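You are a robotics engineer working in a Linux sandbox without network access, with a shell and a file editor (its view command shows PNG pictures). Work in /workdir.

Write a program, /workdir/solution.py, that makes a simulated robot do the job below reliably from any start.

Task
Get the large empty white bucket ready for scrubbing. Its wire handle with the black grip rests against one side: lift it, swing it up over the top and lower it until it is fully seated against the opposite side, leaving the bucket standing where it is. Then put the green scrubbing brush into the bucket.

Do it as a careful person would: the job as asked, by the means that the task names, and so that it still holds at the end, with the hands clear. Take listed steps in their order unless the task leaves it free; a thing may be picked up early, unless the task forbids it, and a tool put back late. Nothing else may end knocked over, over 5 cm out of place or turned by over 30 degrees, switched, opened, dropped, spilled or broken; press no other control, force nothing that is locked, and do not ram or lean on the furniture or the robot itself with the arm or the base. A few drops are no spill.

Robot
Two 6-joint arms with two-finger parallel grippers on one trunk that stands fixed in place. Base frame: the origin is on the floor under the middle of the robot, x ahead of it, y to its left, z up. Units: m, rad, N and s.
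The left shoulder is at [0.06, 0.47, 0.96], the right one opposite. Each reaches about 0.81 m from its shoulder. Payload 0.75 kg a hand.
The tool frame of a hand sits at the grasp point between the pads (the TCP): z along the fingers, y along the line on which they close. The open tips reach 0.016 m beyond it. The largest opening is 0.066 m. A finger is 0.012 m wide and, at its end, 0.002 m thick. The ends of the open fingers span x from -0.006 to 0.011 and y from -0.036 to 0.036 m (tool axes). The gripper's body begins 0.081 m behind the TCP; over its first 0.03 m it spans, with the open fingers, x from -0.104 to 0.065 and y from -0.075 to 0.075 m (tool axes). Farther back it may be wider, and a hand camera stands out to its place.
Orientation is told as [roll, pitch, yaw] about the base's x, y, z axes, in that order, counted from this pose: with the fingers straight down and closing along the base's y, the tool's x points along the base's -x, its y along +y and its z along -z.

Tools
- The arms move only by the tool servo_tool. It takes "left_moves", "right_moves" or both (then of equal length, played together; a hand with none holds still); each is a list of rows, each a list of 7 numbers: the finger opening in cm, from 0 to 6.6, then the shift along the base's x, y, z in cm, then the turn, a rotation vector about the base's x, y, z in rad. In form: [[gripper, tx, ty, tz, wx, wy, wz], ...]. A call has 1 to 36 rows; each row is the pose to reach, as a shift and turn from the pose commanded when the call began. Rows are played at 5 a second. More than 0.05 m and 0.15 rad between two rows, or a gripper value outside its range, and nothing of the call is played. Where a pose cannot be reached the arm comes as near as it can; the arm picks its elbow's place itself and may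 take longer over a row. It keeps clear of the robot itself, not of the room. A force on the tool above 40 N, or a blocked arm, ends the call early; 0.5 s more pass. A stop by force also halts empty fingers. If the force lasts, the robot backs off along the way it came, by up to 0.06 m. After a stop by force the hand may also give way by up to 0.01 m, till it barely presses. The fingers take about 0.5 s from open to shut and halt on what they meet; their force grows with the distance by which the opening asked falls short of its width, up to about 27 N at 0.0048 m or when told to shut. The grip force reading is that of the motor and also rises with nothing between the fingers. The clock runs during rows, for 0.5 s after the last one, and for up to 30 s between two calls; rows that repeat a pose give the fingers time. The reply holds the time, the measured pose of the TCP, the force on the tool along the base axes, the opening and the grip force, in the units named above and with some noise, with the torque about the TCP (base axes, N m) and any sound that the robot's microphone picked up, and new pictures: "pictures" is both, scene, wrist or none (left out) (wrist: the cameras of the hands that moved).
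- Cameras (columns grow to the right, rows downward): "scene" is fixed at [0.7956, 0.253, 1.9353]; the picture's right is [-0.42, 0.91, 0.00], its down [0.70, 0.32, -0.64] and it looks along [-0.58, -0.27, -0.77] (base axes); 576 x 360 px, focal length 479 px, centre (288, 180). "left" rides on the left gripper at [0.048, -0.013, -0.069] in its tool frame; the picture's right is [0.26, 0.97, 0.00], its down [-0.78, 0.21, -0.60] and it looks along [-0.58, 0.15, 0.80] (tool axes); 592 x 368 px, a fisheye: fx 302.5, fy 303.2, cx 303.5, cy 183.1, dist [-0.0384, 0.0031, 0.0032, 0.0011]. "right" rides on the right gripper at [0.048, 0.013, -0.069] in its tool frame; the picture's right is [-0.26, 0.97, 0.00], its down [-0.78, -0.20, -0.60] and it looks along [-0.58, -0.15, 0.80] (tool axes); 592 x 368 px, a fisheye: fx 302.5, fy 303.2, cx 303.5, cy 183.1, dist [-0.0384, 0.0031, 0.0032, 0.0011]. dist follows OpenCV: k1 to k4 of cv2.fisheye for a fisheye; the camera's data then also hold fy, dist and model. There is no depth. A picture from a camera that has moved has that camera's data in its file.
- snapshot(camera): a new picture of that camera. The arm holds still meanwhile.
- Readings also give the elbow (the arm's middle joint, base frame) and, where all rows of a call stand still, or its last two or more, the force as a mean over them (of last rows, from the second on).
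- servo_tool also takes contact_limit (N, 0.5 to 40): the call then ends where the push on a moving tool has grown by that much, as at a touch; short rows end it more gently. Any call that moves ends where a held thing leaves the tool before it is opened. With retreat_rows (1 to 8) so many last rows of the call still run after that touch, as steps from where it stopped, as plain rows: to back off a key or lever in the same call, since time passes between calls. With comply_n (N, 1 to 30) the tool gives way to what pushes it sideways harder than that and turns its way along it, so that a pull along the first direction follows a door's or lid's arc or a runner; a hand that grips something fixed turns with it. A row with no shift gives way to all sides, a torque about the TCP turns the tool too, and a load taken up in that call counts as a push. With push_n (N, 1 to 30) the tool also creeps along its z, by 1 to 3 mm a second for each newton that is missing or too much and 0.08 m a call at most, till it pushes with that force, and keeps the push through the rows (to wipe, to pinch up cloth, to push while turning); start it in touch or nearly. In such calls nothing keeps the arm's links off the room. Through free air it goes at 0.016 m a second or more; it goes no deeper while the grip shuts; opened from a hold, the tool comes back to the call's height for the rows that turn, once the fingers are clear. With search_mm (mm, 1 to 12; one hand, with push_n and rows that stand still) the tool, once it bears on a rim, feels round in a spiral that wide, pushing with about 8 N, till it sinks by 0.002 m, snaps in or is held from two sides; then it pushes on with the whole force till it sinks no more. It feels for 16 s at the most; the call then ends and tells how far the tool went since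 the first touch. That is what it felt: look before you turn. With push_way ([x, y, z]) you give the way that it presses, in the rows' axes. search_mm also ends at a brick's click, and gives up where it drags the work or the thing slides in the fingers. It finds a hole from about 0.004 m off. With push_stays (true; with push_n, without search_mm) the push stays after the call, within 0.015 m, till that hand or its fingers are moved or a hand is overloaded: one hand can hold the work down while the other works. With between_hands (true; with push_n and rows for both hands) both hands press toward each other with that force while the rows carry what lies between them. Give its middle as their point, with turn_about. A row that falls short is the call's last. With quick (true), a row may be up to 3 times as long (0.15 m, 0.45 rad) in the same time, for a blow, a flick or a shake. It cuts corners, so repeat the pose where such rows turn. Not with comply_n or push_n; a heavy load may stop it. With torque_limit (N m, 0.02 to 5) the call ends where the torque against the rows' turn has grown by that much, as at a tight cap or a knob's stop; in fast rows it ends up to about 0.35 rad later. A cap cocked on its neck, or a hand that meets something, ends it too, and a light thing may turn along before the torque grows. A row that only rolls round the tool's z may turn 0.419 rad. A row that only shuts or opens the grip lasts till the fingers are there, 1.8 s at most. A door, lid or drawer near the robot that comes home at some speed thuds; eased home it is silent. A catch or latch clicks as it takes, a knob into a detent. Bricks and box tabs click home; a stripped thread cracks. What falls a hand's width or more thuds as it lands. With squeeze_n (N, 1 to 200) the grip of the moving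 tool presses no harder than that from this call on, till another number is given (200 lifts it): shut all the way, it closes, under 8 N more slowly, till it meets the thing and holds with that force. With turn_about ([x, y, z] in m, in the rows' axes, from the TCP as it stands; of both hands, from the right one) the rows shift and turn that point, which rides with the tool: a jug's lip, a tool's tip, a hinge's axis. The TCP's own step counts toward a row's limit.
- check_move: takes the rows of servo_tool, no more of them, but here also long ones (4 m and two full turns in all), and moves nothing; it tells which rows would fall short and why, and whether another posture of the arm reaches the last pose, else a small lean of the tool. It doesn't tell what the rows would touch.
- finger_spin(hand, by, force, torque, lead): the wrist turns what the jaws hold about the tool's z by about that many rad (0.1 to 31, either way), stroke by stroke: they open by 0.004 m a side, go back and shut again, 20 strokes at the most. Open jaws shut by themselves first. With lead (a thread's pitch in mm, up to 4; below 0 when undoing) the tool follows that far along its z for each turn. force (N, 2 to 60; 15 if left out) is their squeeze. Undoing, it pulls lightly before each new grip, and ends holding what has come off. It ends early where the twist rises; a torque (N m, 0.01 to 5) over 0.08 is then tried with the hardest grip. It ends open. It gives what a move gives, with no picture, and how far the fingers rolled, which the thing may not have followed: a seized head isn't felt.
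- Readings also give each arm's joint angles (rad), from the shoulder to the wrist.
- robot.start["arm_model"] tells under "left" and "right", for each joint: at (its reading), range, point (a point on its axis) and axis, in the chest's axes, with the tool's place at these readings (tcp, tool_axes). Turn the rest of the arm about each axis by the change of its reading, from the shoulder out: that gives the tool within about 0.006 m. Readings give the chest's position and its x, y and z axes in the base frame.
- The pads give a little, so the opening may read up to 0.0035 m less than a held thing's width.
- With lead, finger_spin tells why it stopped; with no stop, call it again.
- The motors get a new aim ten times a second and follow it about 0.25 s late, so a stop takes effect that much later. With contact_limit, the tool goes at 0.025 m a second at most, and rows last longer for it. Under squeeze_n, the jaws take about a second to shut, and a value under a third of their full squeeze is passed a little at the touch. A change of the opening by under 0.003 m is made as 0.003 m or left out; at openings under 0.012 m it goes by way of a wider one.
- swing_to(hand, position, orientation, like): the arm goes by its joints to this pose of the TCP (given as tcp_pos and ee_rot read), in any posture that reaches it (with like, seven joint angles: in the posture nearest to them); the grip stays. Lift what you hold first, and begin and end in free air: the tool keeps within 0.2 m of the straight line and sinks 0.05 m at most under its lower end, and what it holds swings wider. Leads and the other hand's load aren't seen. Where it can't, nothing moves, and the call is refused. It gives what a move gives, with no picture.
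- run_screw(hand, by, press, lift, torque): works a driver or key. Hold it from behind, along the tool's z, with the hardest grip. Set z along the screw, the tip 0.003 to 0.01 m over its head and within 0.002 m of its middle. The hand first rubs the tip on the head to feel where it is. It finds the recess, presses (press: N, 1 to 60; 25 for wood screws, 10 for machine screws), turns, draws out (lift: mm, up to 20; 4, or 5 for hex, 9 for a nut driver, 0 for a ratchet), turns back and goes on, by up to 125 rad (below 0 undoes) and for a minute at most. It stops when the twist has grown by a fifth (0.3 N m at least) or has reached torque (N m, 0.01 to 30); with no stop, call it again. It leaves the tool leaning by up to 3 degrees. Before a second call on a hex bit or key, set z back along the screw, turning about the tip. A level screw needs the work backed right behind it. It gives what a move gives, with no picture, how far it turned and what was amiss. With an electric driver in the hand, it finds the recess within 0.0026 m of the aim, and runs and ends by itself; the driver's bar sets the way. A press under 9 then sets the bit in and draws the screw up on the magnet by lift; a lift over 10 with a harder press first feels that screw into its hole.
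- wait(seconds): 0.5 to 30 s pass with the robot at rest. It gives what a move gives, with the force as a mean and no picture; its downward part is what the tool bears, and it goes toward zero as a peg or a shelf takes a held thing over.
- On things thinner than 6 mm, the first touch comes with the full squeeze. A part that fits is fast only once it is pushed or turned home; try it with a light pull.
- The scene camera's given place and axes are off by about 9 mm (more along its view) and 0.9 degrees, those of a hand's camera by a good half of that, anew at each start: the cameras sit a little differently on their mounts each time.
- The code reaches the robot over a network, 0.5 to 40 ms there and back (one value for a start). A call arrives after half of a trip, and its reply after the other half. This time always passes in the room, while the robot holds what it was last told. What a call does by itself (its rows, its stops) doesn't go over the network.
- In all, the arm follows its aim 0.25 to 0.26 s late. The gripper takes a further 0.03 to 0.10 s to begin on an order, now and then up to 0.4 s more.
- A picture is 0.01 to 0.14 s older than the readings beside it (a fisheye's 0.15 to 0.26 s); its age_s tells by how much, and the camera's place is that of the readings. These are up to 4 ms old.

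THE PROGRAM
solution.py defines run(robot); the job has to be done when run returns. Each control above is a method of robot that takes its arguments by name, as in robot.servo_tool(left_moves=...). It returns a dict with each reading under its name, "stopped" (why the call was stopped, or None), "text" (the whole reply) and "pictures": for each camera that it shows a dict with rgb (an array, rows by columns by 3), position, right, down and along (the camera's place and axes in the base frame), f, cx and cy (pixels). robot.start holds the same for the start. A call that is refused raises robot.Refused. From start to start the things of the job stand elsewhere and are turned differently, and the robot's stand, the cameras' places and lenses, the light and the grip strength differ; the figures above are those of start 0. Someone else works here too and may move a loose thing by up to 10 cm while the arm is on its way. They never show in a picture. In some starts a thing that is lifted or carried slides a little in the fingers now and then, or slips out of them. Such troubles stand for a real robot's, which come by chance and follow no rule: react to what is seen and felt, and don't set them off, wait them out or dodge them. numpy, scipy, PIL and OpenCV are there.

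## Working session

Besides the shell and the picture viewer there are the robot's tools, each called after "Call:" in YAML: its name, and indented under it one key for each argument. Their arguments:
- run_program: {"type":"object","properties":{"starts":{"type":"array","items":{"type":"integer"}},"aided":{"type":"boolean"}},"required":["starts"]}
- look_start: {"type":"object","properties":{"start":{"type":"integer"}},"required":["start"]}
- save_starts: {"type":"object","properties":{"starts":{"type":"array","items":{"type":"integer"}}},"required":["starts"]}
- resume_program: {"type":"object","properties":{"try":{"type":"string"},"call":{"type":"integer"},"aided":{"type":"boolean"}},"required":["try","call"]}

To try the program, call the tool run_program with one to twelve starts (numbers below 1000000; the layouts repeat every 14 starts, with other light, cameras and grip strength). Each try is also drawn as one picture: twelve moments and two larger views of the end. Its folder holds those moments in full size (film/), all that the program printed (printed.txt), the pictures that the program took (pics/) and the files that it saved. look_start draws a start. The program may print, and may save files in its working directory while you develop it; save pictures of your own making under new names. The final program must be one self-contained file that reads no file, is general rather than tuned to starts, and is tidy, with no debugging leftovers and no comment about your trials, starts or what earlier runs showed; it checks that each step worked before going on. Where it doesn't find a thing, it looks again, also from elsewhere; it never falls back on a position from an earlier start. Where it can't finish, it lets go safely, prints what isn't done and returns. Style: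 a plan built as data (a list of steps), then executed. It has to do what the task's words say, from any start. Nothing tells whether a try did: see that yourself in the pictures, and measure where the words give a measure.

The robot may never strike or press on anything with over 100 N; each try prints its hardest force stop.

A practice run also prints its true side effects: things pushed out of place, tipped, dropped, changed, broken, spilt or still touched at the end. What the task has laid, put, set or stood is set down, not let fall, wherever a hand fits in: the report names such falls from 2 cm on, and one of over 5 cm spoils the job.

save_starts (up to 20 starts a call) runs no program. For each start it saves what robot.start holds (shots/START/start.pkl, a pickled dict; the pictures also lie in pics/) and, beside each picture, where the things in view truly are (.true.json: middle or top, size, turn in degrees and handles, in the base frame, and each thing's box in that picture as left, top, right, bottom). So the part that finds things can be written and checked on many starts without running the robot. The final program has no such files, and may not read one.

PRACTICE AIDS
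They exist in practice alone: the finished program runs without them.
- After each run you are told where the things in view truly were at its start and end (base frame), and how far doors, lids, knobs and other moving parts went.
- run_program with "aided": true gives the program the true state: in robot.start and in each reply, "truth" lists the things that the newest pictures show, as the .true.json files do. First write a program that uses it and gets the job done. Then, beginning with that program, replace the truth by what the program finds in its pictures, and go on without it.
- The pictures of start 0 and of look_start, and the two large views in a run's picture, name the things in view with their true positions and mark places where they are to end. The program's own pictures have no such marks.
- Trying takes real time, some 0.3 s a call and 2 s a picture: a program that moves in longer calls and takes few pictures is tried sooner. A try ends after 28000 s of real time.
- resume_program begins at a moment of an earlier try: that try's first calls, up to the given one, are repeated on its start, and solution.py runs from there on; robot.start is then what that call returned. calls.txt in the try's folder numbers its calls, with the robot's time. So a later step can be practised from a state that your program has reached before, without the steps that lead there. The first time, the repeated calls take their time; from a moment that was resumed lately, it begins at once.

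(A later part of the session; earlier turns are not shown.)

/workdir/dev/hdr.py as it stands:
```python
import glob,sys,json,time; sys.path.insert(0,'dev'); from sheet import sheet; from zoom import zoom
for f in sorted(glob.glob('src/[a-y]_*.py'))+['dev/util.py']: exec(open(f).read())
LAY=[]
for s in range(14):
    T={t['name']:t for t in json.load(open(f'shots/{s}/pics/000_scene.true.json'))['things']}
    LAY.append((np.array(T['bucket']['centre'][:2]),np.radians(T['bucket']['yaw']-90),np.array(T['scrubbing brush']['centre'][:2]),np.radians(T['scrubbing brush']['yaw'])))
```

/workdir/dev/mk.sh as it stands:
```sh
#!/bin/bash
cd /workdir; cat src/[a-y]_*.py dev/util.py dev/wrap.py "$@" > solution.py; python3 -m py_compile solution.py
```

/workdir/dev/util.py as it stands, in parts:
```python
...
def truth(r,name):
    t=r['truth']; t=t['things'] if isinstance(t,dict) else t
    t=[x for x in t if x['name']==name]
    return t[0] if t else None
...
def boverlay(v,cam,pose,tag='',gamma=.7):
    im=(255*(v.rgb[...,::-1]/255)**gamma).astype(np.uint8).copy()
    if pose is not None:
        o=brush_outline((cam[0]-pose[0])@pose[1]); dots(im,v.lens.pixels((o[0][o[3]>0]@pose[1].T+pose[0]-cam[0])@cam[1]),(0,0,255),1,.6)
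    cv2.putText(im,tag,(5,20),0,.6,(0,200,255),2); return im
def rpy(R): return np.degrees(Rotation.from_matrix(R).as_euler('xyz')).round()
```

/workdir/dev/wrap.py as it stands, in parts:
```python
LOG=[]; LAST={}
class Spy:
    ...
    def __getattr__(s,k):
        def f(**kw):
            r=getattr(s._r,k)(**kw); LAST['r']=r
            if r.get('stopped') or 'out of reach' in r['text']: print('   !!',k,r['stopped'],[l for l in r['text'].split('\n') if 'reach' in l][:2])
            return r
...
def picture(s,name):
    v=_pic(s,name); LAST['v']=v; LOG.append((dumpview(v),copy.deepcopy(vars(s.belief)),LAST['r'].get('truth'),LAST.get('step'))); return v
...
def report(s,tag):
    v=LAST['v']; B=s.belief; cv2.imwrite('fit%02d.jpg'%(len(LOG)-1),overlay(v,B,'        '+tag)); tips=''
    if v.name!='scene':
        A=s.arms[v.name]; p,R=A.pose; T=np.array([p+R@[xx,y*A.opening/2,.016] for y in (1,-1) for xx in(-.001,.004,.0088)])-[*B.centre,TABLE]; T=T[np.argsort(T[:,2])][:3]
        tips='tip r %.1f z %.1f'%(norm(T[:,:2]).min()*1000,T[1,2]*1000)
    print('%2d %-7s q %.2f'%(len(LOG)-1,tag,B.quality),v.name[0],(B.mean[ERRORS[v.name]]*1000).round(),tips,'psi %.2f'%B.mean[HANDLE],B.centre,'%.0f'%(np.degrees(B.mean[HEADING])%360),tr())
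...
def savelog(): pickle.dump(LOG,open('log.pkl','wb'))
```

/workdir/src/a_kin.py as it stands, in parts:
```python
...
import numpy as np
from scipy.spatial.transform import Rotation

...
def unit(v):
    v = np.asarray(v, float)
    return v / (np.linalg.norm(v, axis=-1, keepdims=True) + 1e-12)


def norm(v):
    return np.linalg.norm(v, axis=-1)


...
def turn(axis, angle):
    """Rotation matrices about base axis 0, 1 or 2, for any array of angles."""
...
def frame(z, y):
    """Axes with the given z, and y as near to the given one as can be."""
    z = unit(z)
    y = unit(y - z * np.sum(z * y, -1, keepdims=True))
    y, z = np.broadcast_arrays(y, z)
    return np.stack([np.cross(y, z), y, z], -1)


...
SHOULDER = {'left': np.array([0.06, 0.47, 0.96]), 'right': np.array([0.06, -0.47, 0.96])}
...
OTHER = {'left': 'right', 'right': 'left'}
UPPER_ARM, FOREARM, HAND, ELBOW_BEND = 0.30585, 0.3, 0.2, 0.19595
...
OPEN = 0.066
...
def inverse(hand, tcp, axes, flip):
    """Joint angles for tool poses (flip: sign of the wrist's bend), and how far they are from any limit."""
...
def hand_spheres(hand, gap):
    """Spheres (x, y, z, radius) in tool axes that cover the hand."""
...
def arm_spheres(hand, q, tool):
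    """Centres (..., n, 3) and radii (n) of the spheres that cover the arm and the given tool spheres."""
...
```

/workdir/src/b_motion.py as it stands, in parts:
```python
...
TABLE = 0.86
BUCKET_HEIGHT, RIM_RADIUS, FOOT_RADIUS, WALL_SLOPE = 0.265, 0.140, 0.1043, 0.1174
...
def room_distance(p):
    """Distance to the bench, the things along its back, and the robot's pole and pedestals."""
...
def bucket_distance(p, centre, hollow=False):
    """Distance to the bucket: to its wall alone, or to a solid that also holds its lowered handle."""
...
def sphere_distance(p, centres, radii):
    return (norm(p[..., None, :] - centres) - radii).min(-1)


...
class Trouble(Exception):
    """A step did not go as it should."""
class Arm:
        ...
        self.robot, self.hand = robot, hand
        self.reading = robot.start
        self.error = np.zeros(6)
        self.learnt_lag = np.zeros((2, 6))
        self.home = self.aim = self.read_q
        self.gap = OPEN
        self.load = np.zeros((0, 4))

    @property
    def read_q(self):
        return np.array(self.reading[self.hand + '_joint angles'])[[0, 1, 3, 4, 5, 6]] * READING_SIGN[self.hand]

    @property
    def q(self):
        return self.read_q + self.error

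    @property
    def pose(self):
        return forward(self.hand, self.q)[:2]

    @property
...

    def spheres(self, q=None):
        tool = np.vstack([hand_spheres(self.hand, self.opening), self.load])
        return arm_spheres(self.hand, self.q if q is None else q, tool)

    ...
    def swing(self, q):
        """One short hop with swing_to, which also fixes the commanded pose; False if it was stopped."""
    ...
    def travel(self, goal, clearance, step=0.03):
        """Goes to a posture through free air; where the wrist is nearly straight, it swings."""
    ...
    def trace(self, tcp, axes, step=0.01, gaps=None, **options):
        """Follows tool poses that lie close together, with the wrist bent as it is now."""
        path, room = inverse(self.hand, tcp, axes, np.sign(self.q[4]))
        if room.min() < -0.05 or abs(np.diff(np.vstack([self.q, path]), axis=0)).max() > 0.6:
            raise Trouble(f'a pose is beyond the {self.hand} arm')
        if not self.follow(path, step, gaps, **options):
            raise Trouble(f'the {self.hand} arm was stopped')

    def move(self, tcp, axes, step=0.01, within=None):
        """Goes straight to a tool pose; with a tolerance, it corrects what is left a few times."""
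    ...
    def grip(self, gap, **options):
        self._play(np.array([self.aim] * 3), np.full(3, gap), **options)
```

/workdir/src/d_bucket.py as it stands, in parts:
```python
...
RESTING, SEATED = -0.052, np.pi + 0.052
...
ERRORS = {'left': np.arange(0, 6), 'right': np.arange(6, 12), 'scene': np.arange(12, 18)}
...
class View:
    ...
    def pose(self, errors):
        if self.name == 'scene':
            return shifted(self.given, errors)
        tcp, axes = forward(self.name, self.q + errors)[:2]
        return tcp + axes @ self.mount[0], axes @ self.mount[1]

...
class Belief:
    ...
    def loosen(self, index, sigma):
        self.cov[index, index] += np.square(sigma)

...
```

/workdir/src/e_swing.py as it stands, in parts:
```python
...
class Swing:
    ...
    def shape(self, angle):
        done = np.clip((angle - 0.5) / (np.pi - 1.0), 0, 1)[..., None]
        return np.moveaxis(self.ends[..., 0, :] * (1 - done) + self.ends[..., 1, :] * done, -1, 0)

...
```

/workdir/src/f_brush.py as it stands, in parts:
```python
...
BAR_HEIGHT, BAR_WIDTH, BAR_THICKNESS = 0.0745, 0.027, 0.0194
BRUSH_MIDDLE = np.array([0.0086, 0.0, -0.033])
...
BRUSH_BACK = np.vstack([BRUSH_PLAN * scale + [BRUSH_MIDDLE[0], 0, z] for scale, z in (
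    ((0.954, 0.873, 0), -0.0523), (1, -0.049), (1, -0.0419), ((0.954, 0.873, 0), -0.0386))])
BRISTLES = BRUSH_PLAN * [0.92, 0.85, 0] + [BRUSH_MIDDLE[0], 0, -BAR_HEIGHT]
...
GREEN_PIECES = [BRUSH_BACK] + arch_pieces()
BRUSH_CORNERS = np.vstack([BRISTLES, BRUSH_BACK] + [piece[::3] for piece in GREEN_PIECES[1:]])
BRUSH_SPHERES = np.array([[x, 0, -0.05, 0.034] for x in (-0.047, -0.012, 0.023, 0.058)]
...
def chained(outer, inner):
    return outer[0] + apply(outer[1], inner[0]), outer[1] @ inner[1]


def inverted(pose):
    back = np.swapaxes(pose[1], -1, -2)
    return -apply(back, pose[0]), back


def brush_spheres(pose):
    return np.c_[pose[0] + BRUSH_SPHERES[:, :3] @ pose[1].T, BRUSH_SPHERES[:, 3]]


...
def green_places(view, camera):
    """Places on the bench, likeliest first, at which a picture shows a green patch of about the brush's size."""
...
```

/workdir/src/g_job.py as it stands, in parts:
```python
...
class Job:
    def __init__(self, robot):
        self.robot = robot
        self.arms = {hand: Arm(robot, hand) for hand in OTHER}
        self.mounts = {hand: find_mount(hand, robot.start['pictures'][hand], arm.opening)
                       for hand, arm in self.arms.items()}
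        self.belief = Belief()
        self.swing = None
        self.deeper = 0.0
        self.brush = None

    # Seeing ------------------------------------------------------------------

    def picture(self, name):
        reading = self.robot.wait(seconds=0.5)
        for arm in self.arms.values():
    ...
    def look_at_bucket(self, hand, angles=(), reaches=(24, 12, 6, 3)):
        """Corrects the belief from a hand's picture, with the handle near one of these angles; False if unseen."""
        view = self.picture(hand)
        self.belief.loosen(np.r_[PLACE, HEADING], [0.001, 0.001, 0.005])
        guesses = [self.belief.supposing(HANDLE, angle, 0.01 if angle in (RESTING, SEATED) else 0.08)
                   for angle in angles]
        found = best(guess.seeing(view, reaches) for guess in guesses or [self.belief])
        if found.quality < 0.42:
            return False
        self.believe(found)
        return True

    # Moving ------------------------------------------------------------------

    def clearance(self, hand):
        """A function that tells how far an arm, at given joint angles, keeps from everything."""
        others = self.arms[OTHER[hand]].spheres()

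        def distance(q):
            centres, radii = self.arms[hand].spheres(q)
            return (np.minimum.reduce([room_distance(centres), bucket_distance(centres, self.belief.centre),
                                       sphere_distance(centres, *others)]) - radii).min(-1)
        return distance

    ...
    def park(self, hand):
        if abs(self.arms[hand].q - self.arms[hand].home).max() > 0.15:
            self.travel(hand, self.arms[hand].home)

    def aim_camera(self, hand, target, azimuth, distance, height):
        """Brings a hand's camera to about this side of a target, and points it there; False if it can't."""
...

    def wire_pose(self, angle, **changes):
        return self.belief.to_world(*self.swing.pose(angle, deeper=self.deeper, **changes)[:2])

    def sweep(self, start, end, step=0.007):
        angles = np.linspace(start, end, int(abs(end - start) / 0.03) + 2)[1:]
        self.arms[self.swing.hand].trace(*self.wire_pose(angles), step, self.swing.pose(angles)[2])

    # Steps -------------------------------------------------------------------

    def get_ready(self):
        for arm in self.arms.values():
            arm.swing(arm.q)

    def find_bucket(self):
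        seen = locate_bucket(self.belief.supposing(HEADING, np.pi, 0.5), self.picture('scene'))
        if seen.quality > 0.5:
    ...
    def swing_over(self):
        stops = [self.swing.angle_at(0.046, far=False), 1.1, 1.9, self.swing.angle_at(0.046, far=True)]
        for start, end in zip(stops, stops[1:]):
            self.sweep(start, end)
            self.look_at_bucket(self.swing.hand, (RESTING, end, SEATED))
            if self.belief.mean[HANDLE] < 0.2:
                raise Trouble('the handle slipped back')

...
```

View /workdir/dev/c.png

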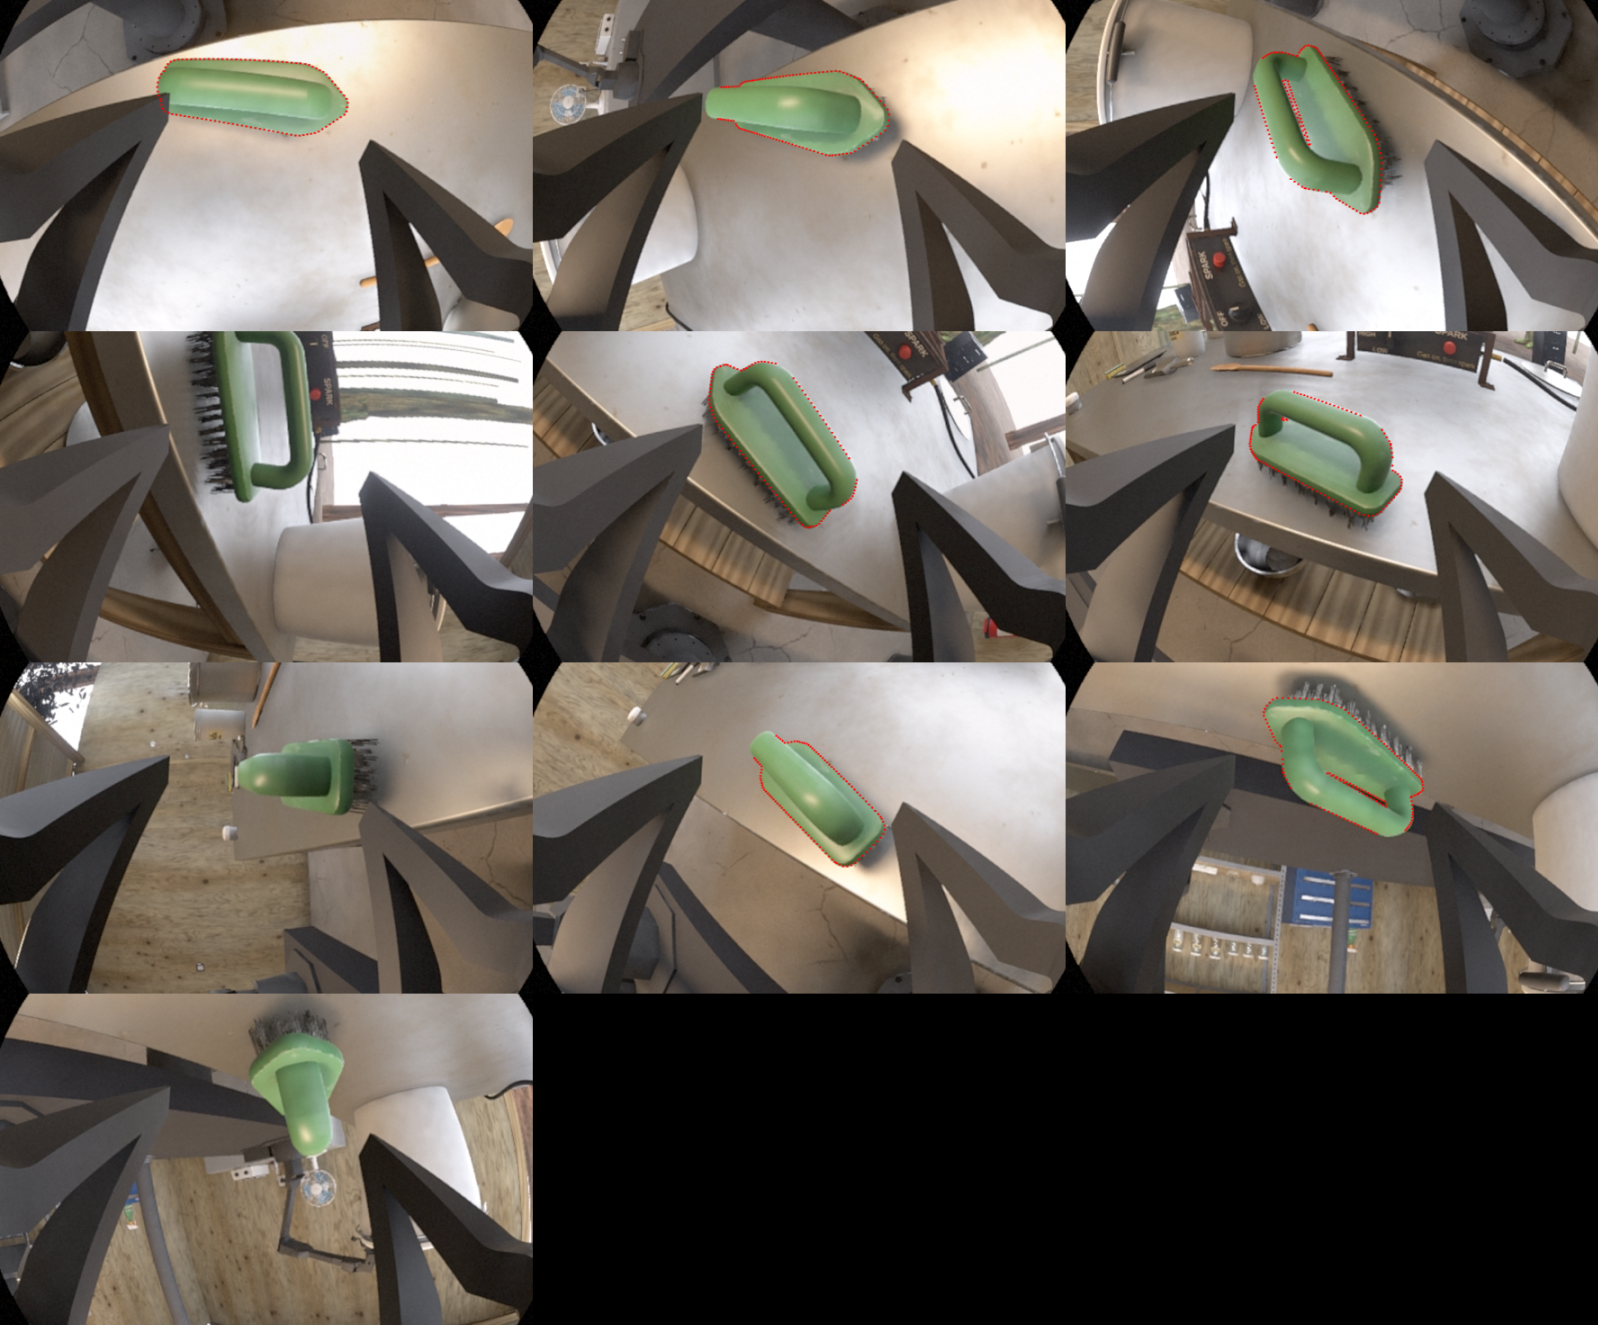

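```bash
cd /workdir; python3 - <<'EOF'
s=open('src/f_brush.py').read()
s=s.replace("BRUSH_CORNERS = np.vstack([BRISTLES, BRUSH_BACK] + [piece[::3] for piece in GREEN_PIECES[1:]])",
"BRUSH_CORNERS = np.vstack([BRISTLES, BRUSH_BACK[24:36], list(itertools.product((-0.06, 0.06), (-0.012, 0.012), [0.004]))])")
open('src/f_brush.py','w').write(s)
s=open('src/a_kin.py').read()
s=s.replace("from scipy.spatial.transform import Rotation","from scipy.ndimage import minimum_filter, uniform_filter1d\nfrom scipy.spatial.transform import Rotation")
open('src/a_kin.py','w').write(s)
EOF
cat > src/fa_carry.py <<'EOF'


# ----------------------------------------------------------------------------
# Getting the brush to the bucket's floor. A grasp is the tool's pose in the
# brush's frame; the hand that picks it up may have to pass it to the other.
# ----------------------------------------------------------------------------
BUCKET_FLOOR, AJAR, STAND_OFF = TABLE + 0.006, 0.046, 0.10
OFFSETS, TILTS = np.arange(-0.11, 0.081, 0.007), np.arange(-0.3, 1.3, 0.045)


@dataclass
class Grasp:
    hand: str
    pose: tuple
    gap: float
    cost: float = 0.0

    def tool(self, brush, back=0.0):
        tcp, axes = chained(brush, self.pose)
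        return tcp - axes[..., 2] * np.asarray(back)[..., None], axes

    def spheres(self, back=0.0):
        hand = hand_spheres(self.hand, self.gap)
        return (hand[:, :3] - back * Z) @ self.pose[1].T + self.pose[0], hand[:, 3]


def all_grasps(hand, rolls):
    """Grasps near either end of the bar, from above or from a side, with the fingers leaning toward its middle."""
    for roll, end, tilt, facing in itertools.product(rolls, (-1, 1), np.radians([0, 15, 30, 45, 58]), (-1, 1)):
        axes = turn(0, roll) @ frame([-end * np.sin(tilt), 0, -np.cos(tilt)], facing * Y)
        position = end * 0.028 * X - axes @ [0.003, 0, 0.005 if roll else -0.003]
        yield Grasp(hand, (position, axes), 0.036 if roll else 0.056, 0.3 * tilt)


def shortfall(value, least, ample):
    """A cost that is 0 from an ample value on, 1 at the least value that will do, and infinite below that."""
    return np.where(value < least, np.inf, (np.maximum(ample - value, 0) / (ample - least)) ** 2)


def reach_cost(grasp, brush, centre):
    """Cost of coming up to the brush (at any number of poses) for this grasp."""
    back = np.array([0, STAND_OFF / 2, STAND_OFF]).reshape((3,) + (1,) * (brush[0].ndim - 1))
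    tcp, axes = grasp.tool(brush, back)
    q, room = inverse(grasp.hand, tcp, np.broadcast_to(axes, tcp.shape + (3,)), 1)
    cost = np.array(shortfall(room.min(0), 0.1, 0.45) + shortfall(-abs(np.diff(q, axis=0)).max((0, -1)), -0.7, -0.3))
    usable = np.isfinite(cost)
    centres, radii = arm_spheres(grasp.hand, q[:, usable], hand_spheres(grasp.hand, grasp.gap)[:12])
    clear = (np.minimum(room_distance(centres), bucket_distance(centres, centre)) - radii).min((0, -1))
    cost[usable] += shortfall(clear, 0.008, 0.05)
    return cost


def poses_in_bucket(hand, held, centre, facing, heights, offsets=OFFSETS[:, None], tilts=TILTS):
    """Tool poses in the plane through shoulder and bucket, with the held brush's lowest point at these heights."""
    away = unit(np.r_[centre - SHOULDER[hand][:2], 0])
    sideways = facing * np.cross(Z, away)
    axes = frame(np.sin(tilts)[:, None] * away - np.cos(tilts)[:, None] * Z, sideways)
    corners = (held[0] + BRUSH_CORNERS @ held[1].T) @ np.swapaxes(axes, 1, 2)
    tcp = (np.r_[centre, BUCKET_FLOOR] + offsets[..., None] * away - (corners[0] @ sideways).mean() * 0.7 * sideways
           + (heights - corners[..., 2].min(1))[..., None] * Z)
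    return tcp, np.broadcast_to(axes, tcp.shape + (3,)), tcp[..., None, :] + corners


def cost_in_bucket(hand, centre, tcp, axes, corners):
    q, room = inverse(hand, tcp, axes, 1)
    cost = shortfall(room, 0.03, 0.2) + shortfall(bucket_distance(corners, centre, hollow=True).min(-1), 0.003, 0.016)
    usable = np.isfinite(cost)
    centres, radii = arm_spheres(hand, q[usable], hand_spheres(hand, AJAR))
    cost[usable] += 1.5 * shortfall((bucket_distance(centres, centre, hollow=True) - radii).min(-1), 0.006, 0.025)
    return cost


def release_costs(hand, held, centre, facing, heights):
    """Cost of letting go at each height, offset and tilt, mostly by how far the brush's middle would sink."""
    tcp, axes, corners = poses_in_bucket(hand, held, centre, facing, heights[:, None, None])
    sinks = (tcp + axes @ (held[0] + held[1] @ BRUSH_MIDDLE))[..., 2] - BUCKET_FLOOR - 0.04
    cost = cost_in_bucket(hand, centre, tcp, axes, corners)
    return cost + 6 * shortfall(-sinks, -0.045, 0.0) + 50 * heights[:, None, None], cost


def plan_descent(hand, held, centre):
    """Cost and tool poses of the best way from above the rim to where the brush is let go."""
    heights, ways = np.arange(0, BUCKET_HEIGHT + 0.03, 0.008), []
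    for facing in (-1, 1):
        if not np.isfinite(release_costs(hand, held, centre, facing, heights[:5])[0]).any():
            continue
        ending, passing = release_costs(hand, held, centre, facing, heights)
        total = 0.1 * passing
        for level in range(len(heights) - 2, -1, -1):
            total[level] += minimum_filter(total[level + 1], 3, mode='nearest')
        cells = [np.unravel_index((total + ending).argmin(), total.shape)]
        cost, grid = (total + ending).min(), np.indices(total.shape[1:])
        for level in range(cells[0][0] + 1, len(heights)):
            apart = abs(grid - np.reshape(cells[-1][1:], (2, 1, 1)))
            choice = np.where(apart.max(0) > 1, np.inf, total[level] + 1e-3 * apart.sum(0))
            cells.append((level, *np.unravel_index(choice.argmin(), choice.shape)))
        level, offset, tilt = np.array(cells[::-1]).T
        offset, tilt = (np.r_[uniform_filter1d(v, 3)[:-1], v[-1]] for v in (OFFSETS[offset], TILTS[tilt]))
        ways.append((cost, poses_in_bucket(hand, held, centre, facing, heights[level], offset, tilt)[:2]))
    return min(ways, key=lambda way: way[0], default=(np.inf, None))


def hands_apart(giver, taker):
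    """Least distance between two hands at the brush, as either comes or goes."""
    pairs = [(giver.spheres(a), taker.spheres(b)) for a, b in ((0, 0), (0.04, 0), (0, 0.04))]
    return min((sphere_distance(first[0], *second) - first[1]).min() for first, second in pairs)


def plan_meeting(giver, taker, centre):
    """Cost and pose of the brush at which two hands can both hold it, low and above the bench if they can."""
    places = np.array(list(itertools.product(np.arange(0.3, 0.5, 0.045), np.arange(-0.15, 0.3, 0.05),
                                             np.arange(1.0, 1.4, 0.06))))
    places = places[bucket_distance(places, centre) > 0.1]
    yaw, roll, pitch = np.array(list(itertools.product(np.arange(16) * np.pi / 8, np.arange(-4, 5) * 0.4, (-0.4, 0, 0.4)))).T
    axes = turn(2, yaw) @ turn(1, pitch) @ turn(0, roll)
    cost = 3 * (places[:, 2:] - 1) + 8 * np.maximum(0.4 - places[:, :1], 0) + 0.3 * (1 - axes[:, 2, 2])
    for grasp in (giver, taker):
        wrists = places[:, None] + grasp.tool((np.zeros(3), axes), HAND)[0]
        cost[norm(wrists - SHOULDER[grasp.hand]) > UPPER_ARM + FOREARM] = np.inf
    for grasp in (giver, taker):
        i, j = np.nonzero(np.isfinite(cost))
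        cost[i, j] += reach_cost(grasp, (places[i], axes[j]), centre)
    i, j = np.unravel_index(cost.argmin(), cost.shape)
    return cost[i, j], (places[i], axes[j])


def placing_grasps(centre):
    """Grasps of either hand from which it can set the brush down in the bucket, with what that costs."""
    grasps = [grasp for hand in OTHER for grasp in all_grasps(hand, [0])]
    for grasp in grasps:
        grasp.cost = plan_descent(grasp.hand, inverted(grasp.pose), centre)[0]
    return [grasp for grasp in grasps if np.isfinite(grasp.cost)]


def plan_passing(givers, takers, centre):
    """The cheapest way from one of some grasps to one of others: cost, both grasps and the pose at which they meet."""
    pairs = [(giver.cost + taker.cost + 1.5 + shortfall(hands_apart(giver, taker), 0.008, 0.02), giver, taker)
             for giver in givers for taker in takers if giver.hand != taker.hand]
    ways = [(np.inf, None, None, None)]
    for cost, giver, taker in sorted(pairs, key=lambda pair: pair[0])[:30]:
        if cost + 1 < min(way[0] for way in ways):
            extra, meeting = plan_meeting(giver, taker, centre)
            ways.append((cost + extra, giver, taker, meeting))
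    return min(ways, key=lambda way: way[0])


def choose_pick(brush, centre, takers):
    """The grasp with which to take the brush off the bench, judged by the whole way to the bucket's floor."""
    rolls = [0] if brush[1][2, 2] > 0.7 else [-np.sign(brush[1][2, 1]) * np.pi / 2]
    grasps = [grasp for hand in OTHER for grasp in all_grasps(hand, rolls)]
    for grasp in grasps:
        grasp.cost += reach_cost(grasp, brush, centre)
    grasps = [grasp for grasp in grasps if np.isfinite(grasp.cost)]
    ways = [(grasp.cost + plan_descent(grasp.hand, inverted(grasp.pose), centre)[0], grasp) for grasp in grasps]
    cost, grasp = min(ways + [plan_passing(grasps, takers, centre)[:2]], key=lambda way: way[0])
    if not np.isfinite(cost):
        raise Trouble('there is no way to take the brush from where it lies to the floor of the bucket')
    return grasp
EOF
cat > dev/t.py <<'EOF'
exec(open('dev/hdr.py').read())
def desc(g):
    z=g.pose[1][:,2]; end=np.sign(g.pose[0][0]); return '%s end%+d t%.0f cam-%s'%(g.hand[0],end,np.degrees(np.arcsin(abs(z[0]))),'out' if g.pose[1][0,0]*end>0 else 'in')
for s in map(int,sys.argv[1:]):
    c,_,b,yaw=LAY[s]; R=turn(2,yaw); brush=(np.r_[b,TABLE+BAR_HEIGHT]-R@[.0086,0,0],R); t=time.time()
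    T=placing_grasps(c); t1=time.time(); g=min(T,key=lambda g:g.cost) if T else None
    if g is None: print(s,'no taker'); continue
    held=inverted(g.pose); cost,(p,A)=plan_descent(g.hand,held,c); B=chained((p[-1],A[-1]),held); q,room=inverse(g.hand,p,A,1); cen,rad=arm_spheres(g.hand,q,hand_spheres(g.hand,AJAR))
    cl=(bucket_distance(cen,c,True)-rad)
    print(s,[(desc(x),round(x.cost,1)) for x in sorted(T,key=lambda g:g.cost)[:5]],'%.1fs'%(t1-t))
    print('   sink %.0f low %.0f pitch %.0f tilt %.0f→%.0f clear %.0f (sph %d) room %.2f'%(((B[0]+B[1]@BRUSH_MIDDLE)[2]-BUCKET_FLOOR-.0415)*1000,((B[0]+BRUSH_CORNERS@B[1].T)[:,2].min()-BUCKET_FLOOR)*1000,np.degrees(np.arcsin(B[1][2,0])),np.degrees(np.arccos(-A[0,2,2])),np.degrees(np.arccos(-A[-1,2,2])),cl.min()*1000,cl.min(0).argmin(),room.min()))
    try: g=choose_pick(brush,c,T)
    except Trouble as e: print('  ',e); continue
    t2=time.time(); d=plan_descent(g.hand,inverted(g.pose),c)[0]; cost,_,tk,m=plan_passing([g],T,c)
    print('   pick',desc(g),'%.1f direct %.1f pass %.1f'%(g.cost,d+g.cost,cost),tk and (desc(tk),'apart %.3f'%hands_apart(g,tk),m[0],rpy(m[1])),'%.1fs'%(t2-t1))
EOF
(python3 dev/t.py 0 1 2 3 4 5 6 > /tmp/a.txt 2>&1 &  python3 dev/t.py 7 8 9 10 11 12 13 > /tmp/b.txt 2>&1; wait); cat /tmp/a.txt /tmp/b.txt
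```

```text
Traceback (most recent call last):
  File "/workdir/dev/t.py", line 6, in <module>
    T=placing_grasps(c); t1=time.time(); g=min(T,key=lambda g:g.cost) if T else None
      ^^^^^^^^^^^^^^
NameError: name 'placing_grasps' is not defined
Traceback (most recent call last):
  File "/workdir/dev/t.py", line 6, in <module>
    T=placing_grasps(c); t1=time.time(); g=min(T,key=lambda g:g.cost) if T else None
      ^^^^^^^^^^^^^^
NameError: name 'placing_grasps' is not defined
```

```bash
cd /workdir; mv src/fa_carry.py src/g_carry.py; mv src/g_job.py src/j_job.py; export OMP_NUM_THREADS=1 OPENBLAS_NUM_THREADS=1; (python3 dev/t.py 0 1 2 3 4 5 6 > /tmp/a.txt 2>&1 &  python3 dev/t.py 7 8 9 10 11 12 13 > /tmp/b.txt 2>&1; wait); cat /tmp/a.txt /tmp/b.txt
```

```text
0 [('r end+1 t15 cam-out', np.float64(0.7)), ('r end-1 t15 cam-out', np.float64(0.7)), ('r end-1 t0 cam-out', np.float64(0.9)), ('r end+1 t0 cam-in', np.float64(0.9)), ('r end-1 t0 cam-in', np.float64(1.0))] 6.5s
   sink 11 low -0 pitch 9 tilt 16→6 clear 18 (sph 7) room 0.19
   pick l end-1 t58 cam-in 0.8 direct inf pass 3.3 ('r end+1 t15 cam-out', 'apart 0.016', array([0.435, 0.1  , 1.   ]), array([  46.,   23., -113.])) 0.9s
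1 [('r end+1 t15 cam-out', np.float64(0.7)), ('r end-1 t15 cam-out', np.float64(0.7)), ('r end-1 t0 cam-out', np.float64(0.9)), ('r end+1 t0 cam-in', np.float64(1.0)), ('r end-1 t0 cam-in', np.float64(1.0))] 6.7s
   sink 11 low 0 pitch 9 tilt 16→6 clear 18 (sph 7) room 0.18
   pick l end-1 t58 cam-in 0.6 direct inf pass 3.3 ('r end+1 t15 cam-out', 'apart 0.016', array([0.39, 0.1 , 1.  ]), array([  69.,   23., -113.])) 0.8s
2 [('l end-1 t15 cam-out', np.float64(1.2)), ('l end+1 t15 cam-out', np.float64(1.6)), ('l end-1 t30 cam-out', np.float64(1.6)), ('l end-1 t0 cam-in', np.float64(1.8)), ('l end+1 t0 cam-in', np.float64(1.8))] 11.3s
   sink 14 low -0 pitch -12 tilt 24→3 clear 15 (sph 7) room 0.18
   pick l end+1 t15 cam-out 0.1 direct 1.7 pass 7.8 ('r end-1 t58 cam-in', 'apart 0.016', array([0.39, 0.1 , 1.24]), array([-46.,   0.,  90.])) 1.9s
3 [('r end-1 t15 cam-out', np.float64(1.3)), ('r end-1 t30 cam-out', np.float64(1.7)), ('r end+1 t15 cam-out', np.float64(1.8)), ('r end-1 t0 cam-in', np.float64(1.8)), ('r end+1 t0 cam-in', np.float64(1.9))] 6.7s
   sink 14 low 0 pitch -12 tilt 23→3 clear 14 (sph 7) room 0.19
   pick l end-1 t45 cam-in 0.3 direct inf pass 4.4 ('r end+1 t30 cam-out', 'apart 0.028', array([0.345, 0.15 , 1.   ]), array([  23.,   23., -135.])) 1.4s
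4 [('r end-1 t30 cam-out', np.float64(1.9)), ('r end-1 t15 cam-out', np.float64(2.0)), ('r end-1 t0 cam-in', np.float64(2.5)), ('r end+1 t30 cam-out', np.float64(2.6)), ('r end-1 t45 cam-out', np.float64(2.7))] 6.6s
   sink 19 low 0 pitch -16 tilt 31→14 clear 13 (sph 8) room 0.21
   pick l end+1 t45 cam-in 0.5 direct inf pass 4.2 ('r end-1 t30 cam-out', 'apart 0.028', array([0.39, 0.15, 1.  ]), array([-23., -23.,  45.])) 1.3s
5 [('r end-1 t15 cam-out', np.float64(1.2)), ('r end-1 t30 cam-out', np.float64(1.7)), ('r end+1 t15 cam-out', np.float64(1.7)), ('r end-1 t0 cam-in', np.float64(1.8)), ('r end+1 t0 cam-in', np.float64(1.9))] 6.9s
   sink 14 low -0 pitch -12 tilt 21→3 clear 15 (sph 7) room 0.18
   pick l end+1 t58 cam-in 0.6 direct inf pass 4.1 ('r end-1 t15 cam-out', 'apart 0.016', array([0.345, 0.15 , 1.   ]), array([-46., -23.,  68.])) 1.5s
6 [('r end-1 t30 cam-out', np.float64(2.7)), ('r end-1 t45 cam-out', np.float64(3.0)), ('l end-1 t45 cam-out', np.float64(3.6)), ('r end-1 t0 cam-in', np.float64(3.6)), ('r end+1 t45 cam-out', np.float64(3.7))] 10.3s
   sink 22 low 0 pitch -19 tilt 32→11 clear 10 (sph 8) room 0.21
   pick l end-1 t0 cam-in 0.7 direct 5.0 pass 8.4 ('r end+1 t58 cam-out', 'apart 0.011', array([0.435, 0.1  , 1.24 ]), array([  46.,   23., -135.])) 3.1s
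7 [('r end-1 t15 cam-out', np.float64(1.5)), ('r end-1 t30 cam-out', np.float64(1.8)), ('r end+1 t15 cam-out', np.float64(2.0)), ('r end-1 t0 cam-in', np.float64(2.0)), ('r end+1 t30 cam-out', np.float64(2.2))] 6.6s
   sink 14 low 0 pitch -12 tilt 23→3 clear 12 (sph 7) room 0.20
   pick l end+1 t45 cam-in 0.3 direct inf pass 4.2 ('r end-1 t30 cam-out', 'apart 0.028', array([0.345, 0.15 , 1.   ]), array([-23., -23.,  45.])) 1.4s
8 [('r end-1 t15 cam-out', np.float64(1.3)), ('r end-1 t30 cam-out', np.float64(1.7)), ('r end+1 t15 cam-out', np.float64(1.8)), ('r end-1 t0 cam-in', np.float64(1.9)), ('r end+1 t0 cam-in', np.float64(2.0))] 6.9s
   sink 14 low 0 pitch -12 tilt 23→3 clear 14 (sph 7) room 0.19
   pick l end-1 t30 cam-in 0.6 direct inf pass 5.5 ('r end+1 t30 cam-out', 'apart 0.010', array([0.345, 0.15 , 1.   ]), array([  23.,   23., -135.])) 0.8s
9 [('r end-1 t45 cam-out', np.float64(3.3)), ('r end-1 t30 cam-out', np.float64(3.4)), ('r end-1 t0 cam-in', np.float64(3.8)), ('r end-1 t15 cam-in', np.float64(4.2)), ('r end-1 t58 cam-out', np.float64(4.2))] 6.8s
   sink 29 low 0 pitch -26 tilt 37→19 clear 14 (sph 8) room 0.21
   pick l end-1 t30 cam-in 0.2 direct inf pass 6.5 ('r end+1 t45 cam-out', 'apart 0.027', array([0.39, 0.2 , 1.  ]), array([  46.,   23., -113.])) 1.4s
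10 [('r end-1 t30 cam-out', np.float64(2.1)), ('r end-1 t15 cam-out', np.float64(2.4)), ('r end-1 t45 cam-out', np.float64(2.7)), ('l end-1 t30 cam-out', np.float64(2.8)), ('r end+1 t30 cam-out', np.float64(2.9))] 11.2s
   sink 16 low 0 pitch -14 tilt 32→16 clear 9 (sph 8) room 0.20
   pick l end-1 t0 cam-in 0.0 direct 3.7 pass 7.4 ('r end+1 t58 cam-out', 'apart 0.011', array([0.435, 0.1  , 1.24 ]), array([  46.,   23., -135.])) 2.1s
11 [('r end-1 t15 cam-out', np.float64(0.8)), ('r end+1 t15 cam-out', np.float64(0.8)), ('r end+1 t0 cam-in', np.float64(1.1)), ('r end-1 t0 cam-out', np.float64(1.1)), ('r end-1 t0 cam-in', np.float64(1.1))] 9.8s
   sink 11 low 0 pitch -9 tilt 16→6 clear 17 (sph 8) room 0.19
   pick l end-1 t58 cam-in 1.8 direct 7.7 pass 5.1 ('r end+1 t15 cam-out', 'apart 0.016', array([ 0.39, -0.1 ,  1.24]), array([ 46.,   0., -90.])) 2.1s
12 [('r end-1 t30 cam-out', np.float64(1.9)), ('r end-1 t15 cam-out', np.float64(2.0)), ('r end-1 t0 cam-in', np.float64(2.5)), ('r end+1 t30 cam-out', np.float64(2.6)), ('r end-1 t45 cam-out', np.float64(2.7))] 6.7s
   sink 19 low 0 pitch -16 tilt 31→14 clear 13 (sph 8) room 0.21
   pick l end+1 t45 cam-in 0.2 direct inf pass 3.9 ('r end-1 t30 cam-out', 'apart 0.028', array([0.39, 0.15, 1.  ]), array([-23., -23.,  45.])) 1.1s
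13 [('l end-1 t45 cam-out', np.float64(3.4)), ('r end-1 t45 cam-out', np.float64(3.8)), ('l end-1 t0 cam-in', np.float64(4.1)), ('l end-1 t30 cam-out', np.float64(4.1)), ('l end-1 t15 cam-in', np.float64(4.2))] 9.9s
   sink 26 low -0 pitch -24 tilt 41→21 clear 9 (sph 9) room 0.20
   pick l end-1 t0 cam-in 0.2 direct 4.3 pass 9.1 ('r end+1 t58 cam-out', 'apart 0.011', array([0.435, 0.1  , 1.24 ]), array([  46.,   23., -135.])) 3.8s
```

```bash
cd /workdir; python3 - <<'EOF'
s=open('src/g_carry.py').read()
s=s.replace('''def reach_cost(grasp, brush, centre):
    """Cost of coming up to the brush (at any number of poses) for this grasp."""''','''def reach_cost(grasp, brush, centre, margin):
    """Cost of coming up to the brush (at any number of poses) for this grasp."""''')
s=s.replace("cost[usable] += shortfall(clear, 0.008, 0.05)","cost[usable] += shortfall(clear, margin, margin + 0.04)")
s=s.replace('''        cost[i, j] += reach_cost(grasp, (places[i], axes[j]), centre)
''','''        cost[i, j] += reach_cost(grasp, (places[i], axes[j]), centre, 0.025)
    i, j = np.nonzero(np.isfinite(cost))
    first, second = (arm_spheres(grasp.hand, inverse(grasp.hand, *grasp.tool((places[i], axes[j])), 1)[0], np.zeros((0, 4)))[0]
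                     for grasp in (giver, taker))
    cost[i, j] += shortfall(norm(first[:, None] - second[:, :, None]).min((1, 2)), 0.12, 0.18)
''')
s=s.replace("grasp.cost += reach_cost(grasp, brush, centre)","grasp.cost += reach_cost(grasp, brush, centre, 0.008)")
s=s.replace("BUCKET_HEIGHT + 0.03, 0.008","BUCKET_HEIGHT + 0.045, 0.008")
open('src/g_carry.py','w').write(s)

s=open('src/j_job.py').read()
s=s.replace('''        self.brush = None

''','''        self.brush = None
        self.holder, self.held = None, None
        self.takers = None
        self.way_out = []

''')
s=s.replace('''        view = self.picture(hand)
        self.belief.loosen(''','''        view = self.picture(hand)
        view.blind = np.maximum(view.blind, cv2.dilate(view.is_green.astype(np.float32), np.ones((9, 9))))
        self.belief.loosen(''')
s=s.replace('''    # Moving ----''','''    def camera(self, view):
        return view.pose(self.belief.mean[ERRORS[view.name]])

    def look_at_brush(self, hand, shift, turning):
        """Corrects the brush's pose, known to about this shift and turn, from a hand's picture."""
        view = self.picture(hand)
        reach = int(np.clip(3000 * shift, 12, 80))
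        seen = fit_brush(view, self.camera(view), self.brush, [shift] * 3 + [turning] * 3, (reach, reach // 2, 12, 6, 3))
        if seen.quality < 0.4:
            raise Trouble('the brush is not where it was')
        self.brush = seen.pose

    def hold(self, hand, held):
        """Notes which hand has the brush, and the brush's pose in it."""
        self.holder, self.held = hand, held
        for arm in self.arms.values():
            arm.load = brush_spheres(held) if arm.hand == hand else np.zeros((0, 4))

    def check_hold(self):
        """Makes sure that the brush is in the hand, and sees how it sits there."""
        view = self.picture(self.holder)
        if not self.arms[self.holder].has_brush:
            raise Trouble('the brush slipped out of the hand')
        seen = fit_brush(view, view.mount, self.held, [0.005] * 3 + [0.12] * 3, (50, 25, 12, 6, 3))
        if seen.quality > 0.4:
            self.hold(self.holder, seen.pose)

    # Moving ----''')
s=s.replace('''        others = self.arms[OTHER[hand]].spheres()
''','''        others = self.arms[OTHER[hand]].spheres()
        if self.brush and not self.holder:
            brush = brush_spheres(self.brush)
            others = np.vstack([others[0], brush[:, :3]]), np.r_[others[1], brush[:, 3]]
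''')
s=s.replace('''    # Steps ----''','''    def take_brush(self, grasp):
        """Comes up to the brush, looking at it on the way, and shuts the fingers on its bar."""
        arm = self.arms[grasp.hand]
        self.travel(grasp.hand, inverse(grasp.hand, *grasp.tool(self.brush, STAND_OFF), 1)[0])
        self.look_at_brush(grasp.hand, 0.025, 0.12)
        arm.move(*grasp.tool(self.brush, 0.05))
        self.look_at_brush(grasp.hand, 0.006, 0.05)
        arm.grip(grasp.gap)
        arm.move(*grasp.tool(self.brush), within=0.002)
        self.look_at_brush(grasp.hand, 0.003, 0.03)
        arm.move(*grasp.tool(self.brush), within=0.002)
        arm.grip(0)
        if not arm.has_brush:
            raise Trouble('the fingers missed the brush')
        self.hold(grasp.hand, inverted(grasp.pose))

    def descent(self):
        cost, poses = plan_descent(self.holder, self.held, self.belief.centre)
        if not np.isfinite(cost):
            raise Trouble('as it is held, the brush cannot be set down in the bucket')
        return poses

    # Steps ----''')
s=s.replace("1.1, 1.9,","1.1, 2.1,")
s=s.replace('''            self.look_at_bucket(self.swing.hand, (RESTING, end, SEATED))
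''','''            self.look_at_bucket(self.swing.hand, (RESTING, end - 0.2, end, end + 0.2, SEATED))
''')
s+='''
    def find_brush(self):
        view = self.picture('scene')
        bench = [np.array([0.42, y, TABLE]) for y in (0.25, 0.5, 0.05, -0.3)]
        for place in green_places(view, self.camera(view)) + bench:
            hand = min(OTHER, key=lambda hand: norm(SHOULDER[hand] - place))
            toward = SHOULDER[hand] - place
            self.park(OTHER[hand])
            if self.aim_camera(hand, place, np.arctan2(toward[1], toward[0]), 0.09, 0.28):
                view = self.picture(hand)
                seen = locate_brush(view, self.camera(view))
                if seen:
                    self.brush = seen.pose
                    return
        raise Trouble('the brush was not found')

    def pick_up_brush(self):
        self.takers = self.takers or placing_grasps(self.belief.centre)
        grasp = choose_pick(self.brush, self.belief.centre, self.takers)
        self.park(OTHER[grasp.hand])
        self.take_brush(grasp)
        tcp, axes = self.arms[grasp.hand].pose
        self.arms[grasp.hand].move(tcp + 0.05 * Z, axes)
        self.check_hold()

    def pass_brush(self):
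        giver = Grasp(self.holder, inverted(self.held), 0.05)
        cost, _, taker, meeting = plan_passing([giver], self.takers, self.belief.centre)
        if plan_descent(self.holder, self.held, self.belief.centre)[0] <= cost:
            return
        arm = self.arms[giver.hand]
        self.travel(giver.hand, inverse(giver.hand, *giver.tool(meeting), 1)[0])
        self.check_hold()
        self.brush = chained(arm.pose, self.held)
        self.take_brush(taker)
        arm.grip(giver.gap)
        tcp, axes = arm.pose
        arm.move(tcp - STAND_OFF * axes[:, 2], axes)
        arm.grip(OPEN)
        self.park(giver.hand)
        self.check_hold()

    def bring_over_bucket(self):
        tcp, axes = self.descent()
        self.travel(self.holder, inverse(self.holder, tcp[0], axes[0], 1)[0])
        self.check_hold()
        if not self.look_at_bucket(self.holder, reaches=(50, 24, 12, 6, 3)):
            raise Trouble('the bucket is not where it was')

    def set_down_brush(self):
        arm = self.arms[self.holder]
        tcp, axes = self.descent()
        arm.move(tcp[0], axes[0])
        third = len(tcp) // 3
        arm.trace(tcp[:third], axes[:third])
        self.look_at_bucket(arm.hand)
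        self.check_hold()
        tcp, axes = self.descent()
        arm.move(tcp[third], axes[third])
        arm.trace(tcp[third:], axes[third:], step=0.007)
        arm.move(tcp[-1] - 0.003 * Z, axes[-1], within=0.003)
        self.check_hold()
        arm.grip(AJAR)
        self.hold(None, None)
        self.brush = None
        arm.trace(tcp[::-1], axes[::-1])
        arm.grip(OPEN)

    def clear_hands(self):
        for hand in OTHER:
            self.park(hand)
'''
open('src/j_job.py','w').write(s)
s=open('src/b_motion.py').read()
s=s.replace('''    def spheres(self, q=None):''','''    @property
    def has_brush(self):
        return self.gap == 0 and 0.011 < self.opening < 0.034

    def spheres(self, q=None):''')
open('src/b_motion.py','w').write(s)
EOF
cat >> dev/wrap.py <<'EOF'
def trb():
    r=LAST['r']
    if 'truth' not in r: return ''
    b=truth(r,'scrubbing brush')
    return ' | brush %s yaw %.0f tilt %d low %.3f'%(b['centre'],b['yaw'],b['tilt'],b['foot_top_z'][0]) if b else ''
_fb=fit_brush
def fit_brush(view,cam,pose,spread,reaches):
    S=_fb(view,cam,pose,spread,reaches)
    if len(reaches)==5:
        held=cam is view.mount; d=chained(inverted(pose),S.pose); J=LAST['J']; A=J.arms[view.name]
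        cv2.imwrite('fit%02d.jpg'%(len(LOG)-1),boverlay(view,cam,S.pose,'        '+('held' if held else 'brush')))
        W=chained(A.pose,S.pose) if held else S.pose
        print('%2d %-7s q %.2f'%(len(LOG)-1,'held' if held else 'brush',S.quality),view.name[0],'d',(d[0]*1000).round(),rpy(d[1]),'at',W[0]+W[1]@BRUSH_MIDDLE,rpy(W[1]),'gap %.4f'%A.opening,trb())
    return S
_lb=locate_brush
def locate_brush(view,cam):
    S=_lb(view,cam); cv2.imwrite('fit%02d.jpg'%(len(LOG)-1),boverlay(view,cam,S and S.pose,'        locate'))
    print('%2d locate '%(len(LOG)-1),S and ('q %.2f'%S.quality,S.pose[0]+S.pose[1]@BRUSH_MIDDLE,rpy(S.pose[1])),trb()); return S
def desc(g):
    z=g.pose[1][:,2]; end=np.sign(g.pose[0][0]); return '%s end%+d t%.0f cam-%s'%(g.hand[0],end,np.degrees(np.arcsin(abs(z[0]))),'out' if g.pose[1][0,0]*end>0 else 'in')
_tb=Job.take_brush
def take_brush(s,g): print('   take',desc(g)); _tb(s,g)
Job.take_brush=take_brush
EOF
cat > dev/e8.py <<'EOF'
def run(robot):
    J=LAST['J']=Job(Spy(robot))
    try:
        for f in (J.get_ready,J.find_bucket,J.find_brush,J.pick_up_brush,J.pass_brush,J.bring_over_bucket,J.set_down_brush,J.clear_hands):
            LAST['step']=f.__name__; print('==',f.__name__,LAST['r']['time']); f()
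            if f==J.find_bucket: report(J,'found')
    except Trouble as e: print('TROUBLE',e)
    savelog()
EOF
dev/mk.sh dev/e8.py
```

```text
(no output)
```

Call:
run_program:
  starts: [4,10]
  aided: true

```text
start 4: the program crashed; ended at 18 s after 11 calls; force stops 0; side effects: none; picture: runs/019_start4/film.png
truly, at the start (base frame, m): bucket handle middle [0.425, 0.021, 1.098], turned to 93.0 degrees (shut 93.0, open -93.0); scrubbing brush middle [0.391, 0.277, 0.902], turned 71.0 degrees; bucket middle [0.482, -0.099, 0.992], turned -155.0 degrees
truly, at the end (base frame, m): bucket handle middle [0.425, 0.021, 1.098], turned to 93.0 degrees (shut 93.0, open -93.0); scrubbing brush middle [0.391, 0.277, 0.902], turned 71.0 degrees; bucket middle [0.482, -0.099, 0.992], turned -155.0 degrees
truly, parts that move: bucket handle turns from 93 (shut) to -93 (open) degrees: 93 at the start, 93 to 93 on the way, 93 at the end
== get_ready 0.0
== find_bucket 1.6
   orient q 0.39 lead 2
   orient q 0.62 lead 23
 2 found   q 0.62 l [ -2. -20.  -5.  25.  53.  52.] tip r 204.9 z 463.6 psi -0.05 [ 0.479 -0.083] 113  | psi -0.05 [0.482, -0.099] 115 t0
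Traceback (most recent call last):
  File "solution.py", line 1466, in run
    LAST['step']=f.__name__; print('==',f.__name__,LAST['r']['time']); f()
                                                   ~~~~~~~~~^^^^^^^^
KeyError: 'time'

start 10: the program crashed; ended at 8 s after 7 calls; force stops 0; side effects: none; picture: runs/019_start10/film.png
truly, at the start (base frame, m): bucket handle middle [0.287, -0.076, 1.098], turned to 93.0 degrees (shut 93.0, open -93.0); scrubbing brush middle [0.343, 0.272, 0.902], turned 152.0 degrees; bucket middle [0.405, -0.015, 0.992], turned -63.0 degrees; wooden spoon middle [0.452, 0.63, 0.868], turned 88.0 degrees; bench burner knob middle [0.632, 0.428, 0.923], turned to 0.0 degrees (shut 0.0, open 160.0); bench burner spark button middle [0.634, 0.32, 0.923], slid to -0.0 (shut 0.0, open 0.006)
truly, at the end (base frame, m): bucket handle middle [0.287, -0.076, 1.098], turned to 93.0 degrees (shut 93.0, open -93.0); scrubbing brush middle [0.343, 0.272, 0.902], turned 152.0 degrees; bucket middle [0.405, -0.015, 0.992], turned -63.0 degrees; wooden spoon middle [0.452, 0.63, 0.868], turned 88.0 degrees; bench burner knob middle [0.632, 0.428, 0.923], turned to 0.0 degrees (shut 0.0, open 160.0); bench burner spark button middle [0.634, 0.32, 0.923], slid to -0.0 (shut 0.0, open 0.006)
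truly, parts that move: bucket handle turns from 93 (shut) to -93 (open) degrees: 93 at the start, 93 to 93 on the way, 93 at the end; bench burner knob turns from 0 (shut) to 160 (open) degrees: 0 at the start, 0 to 0 on the way, 0 at the end; bench burner spark button slides from 0 (shut) to 6 (open) mm: -0 at the start, -0 to -0 on the way, -0 at the end
== get_ready 0.0
== find_bucket 1.6
   orient q 0.53 lead 14
 1 found   q 0.53 r [ -4. -15. -10.  73.  16.  83.] tip r 238.2 z 450.1 psi -0.05 [ 0.401 -0.013] 207  | psi -0.05 [0.405, -0.015] 207 t0
Traceback (most recent call last):
  File "solution.py", line 1466, in run
    LAST['step']=f.__name__; print('==',f.__name__,LAST['r']['time']); f()
                                                   ~~~~~~~~~^^^^^^^^
KeyError: 'time'
```

```bash
cd /workdir; sed -i "s/LAST\['r'\]\['time'\]/LAST.get('t')/" dev/e8.py; sed -i "s/r=getattr(s._r,k)(\*\*kw); LAST\['r'\]=r/r=getattr(s._r,k)(**kw); LAST['r']=r; LAST['t']=r.get('time',LAST.get('t'))/" dev/wrap.py; dev/mk.sh dev/e8.py
```

```text
(no output)
```

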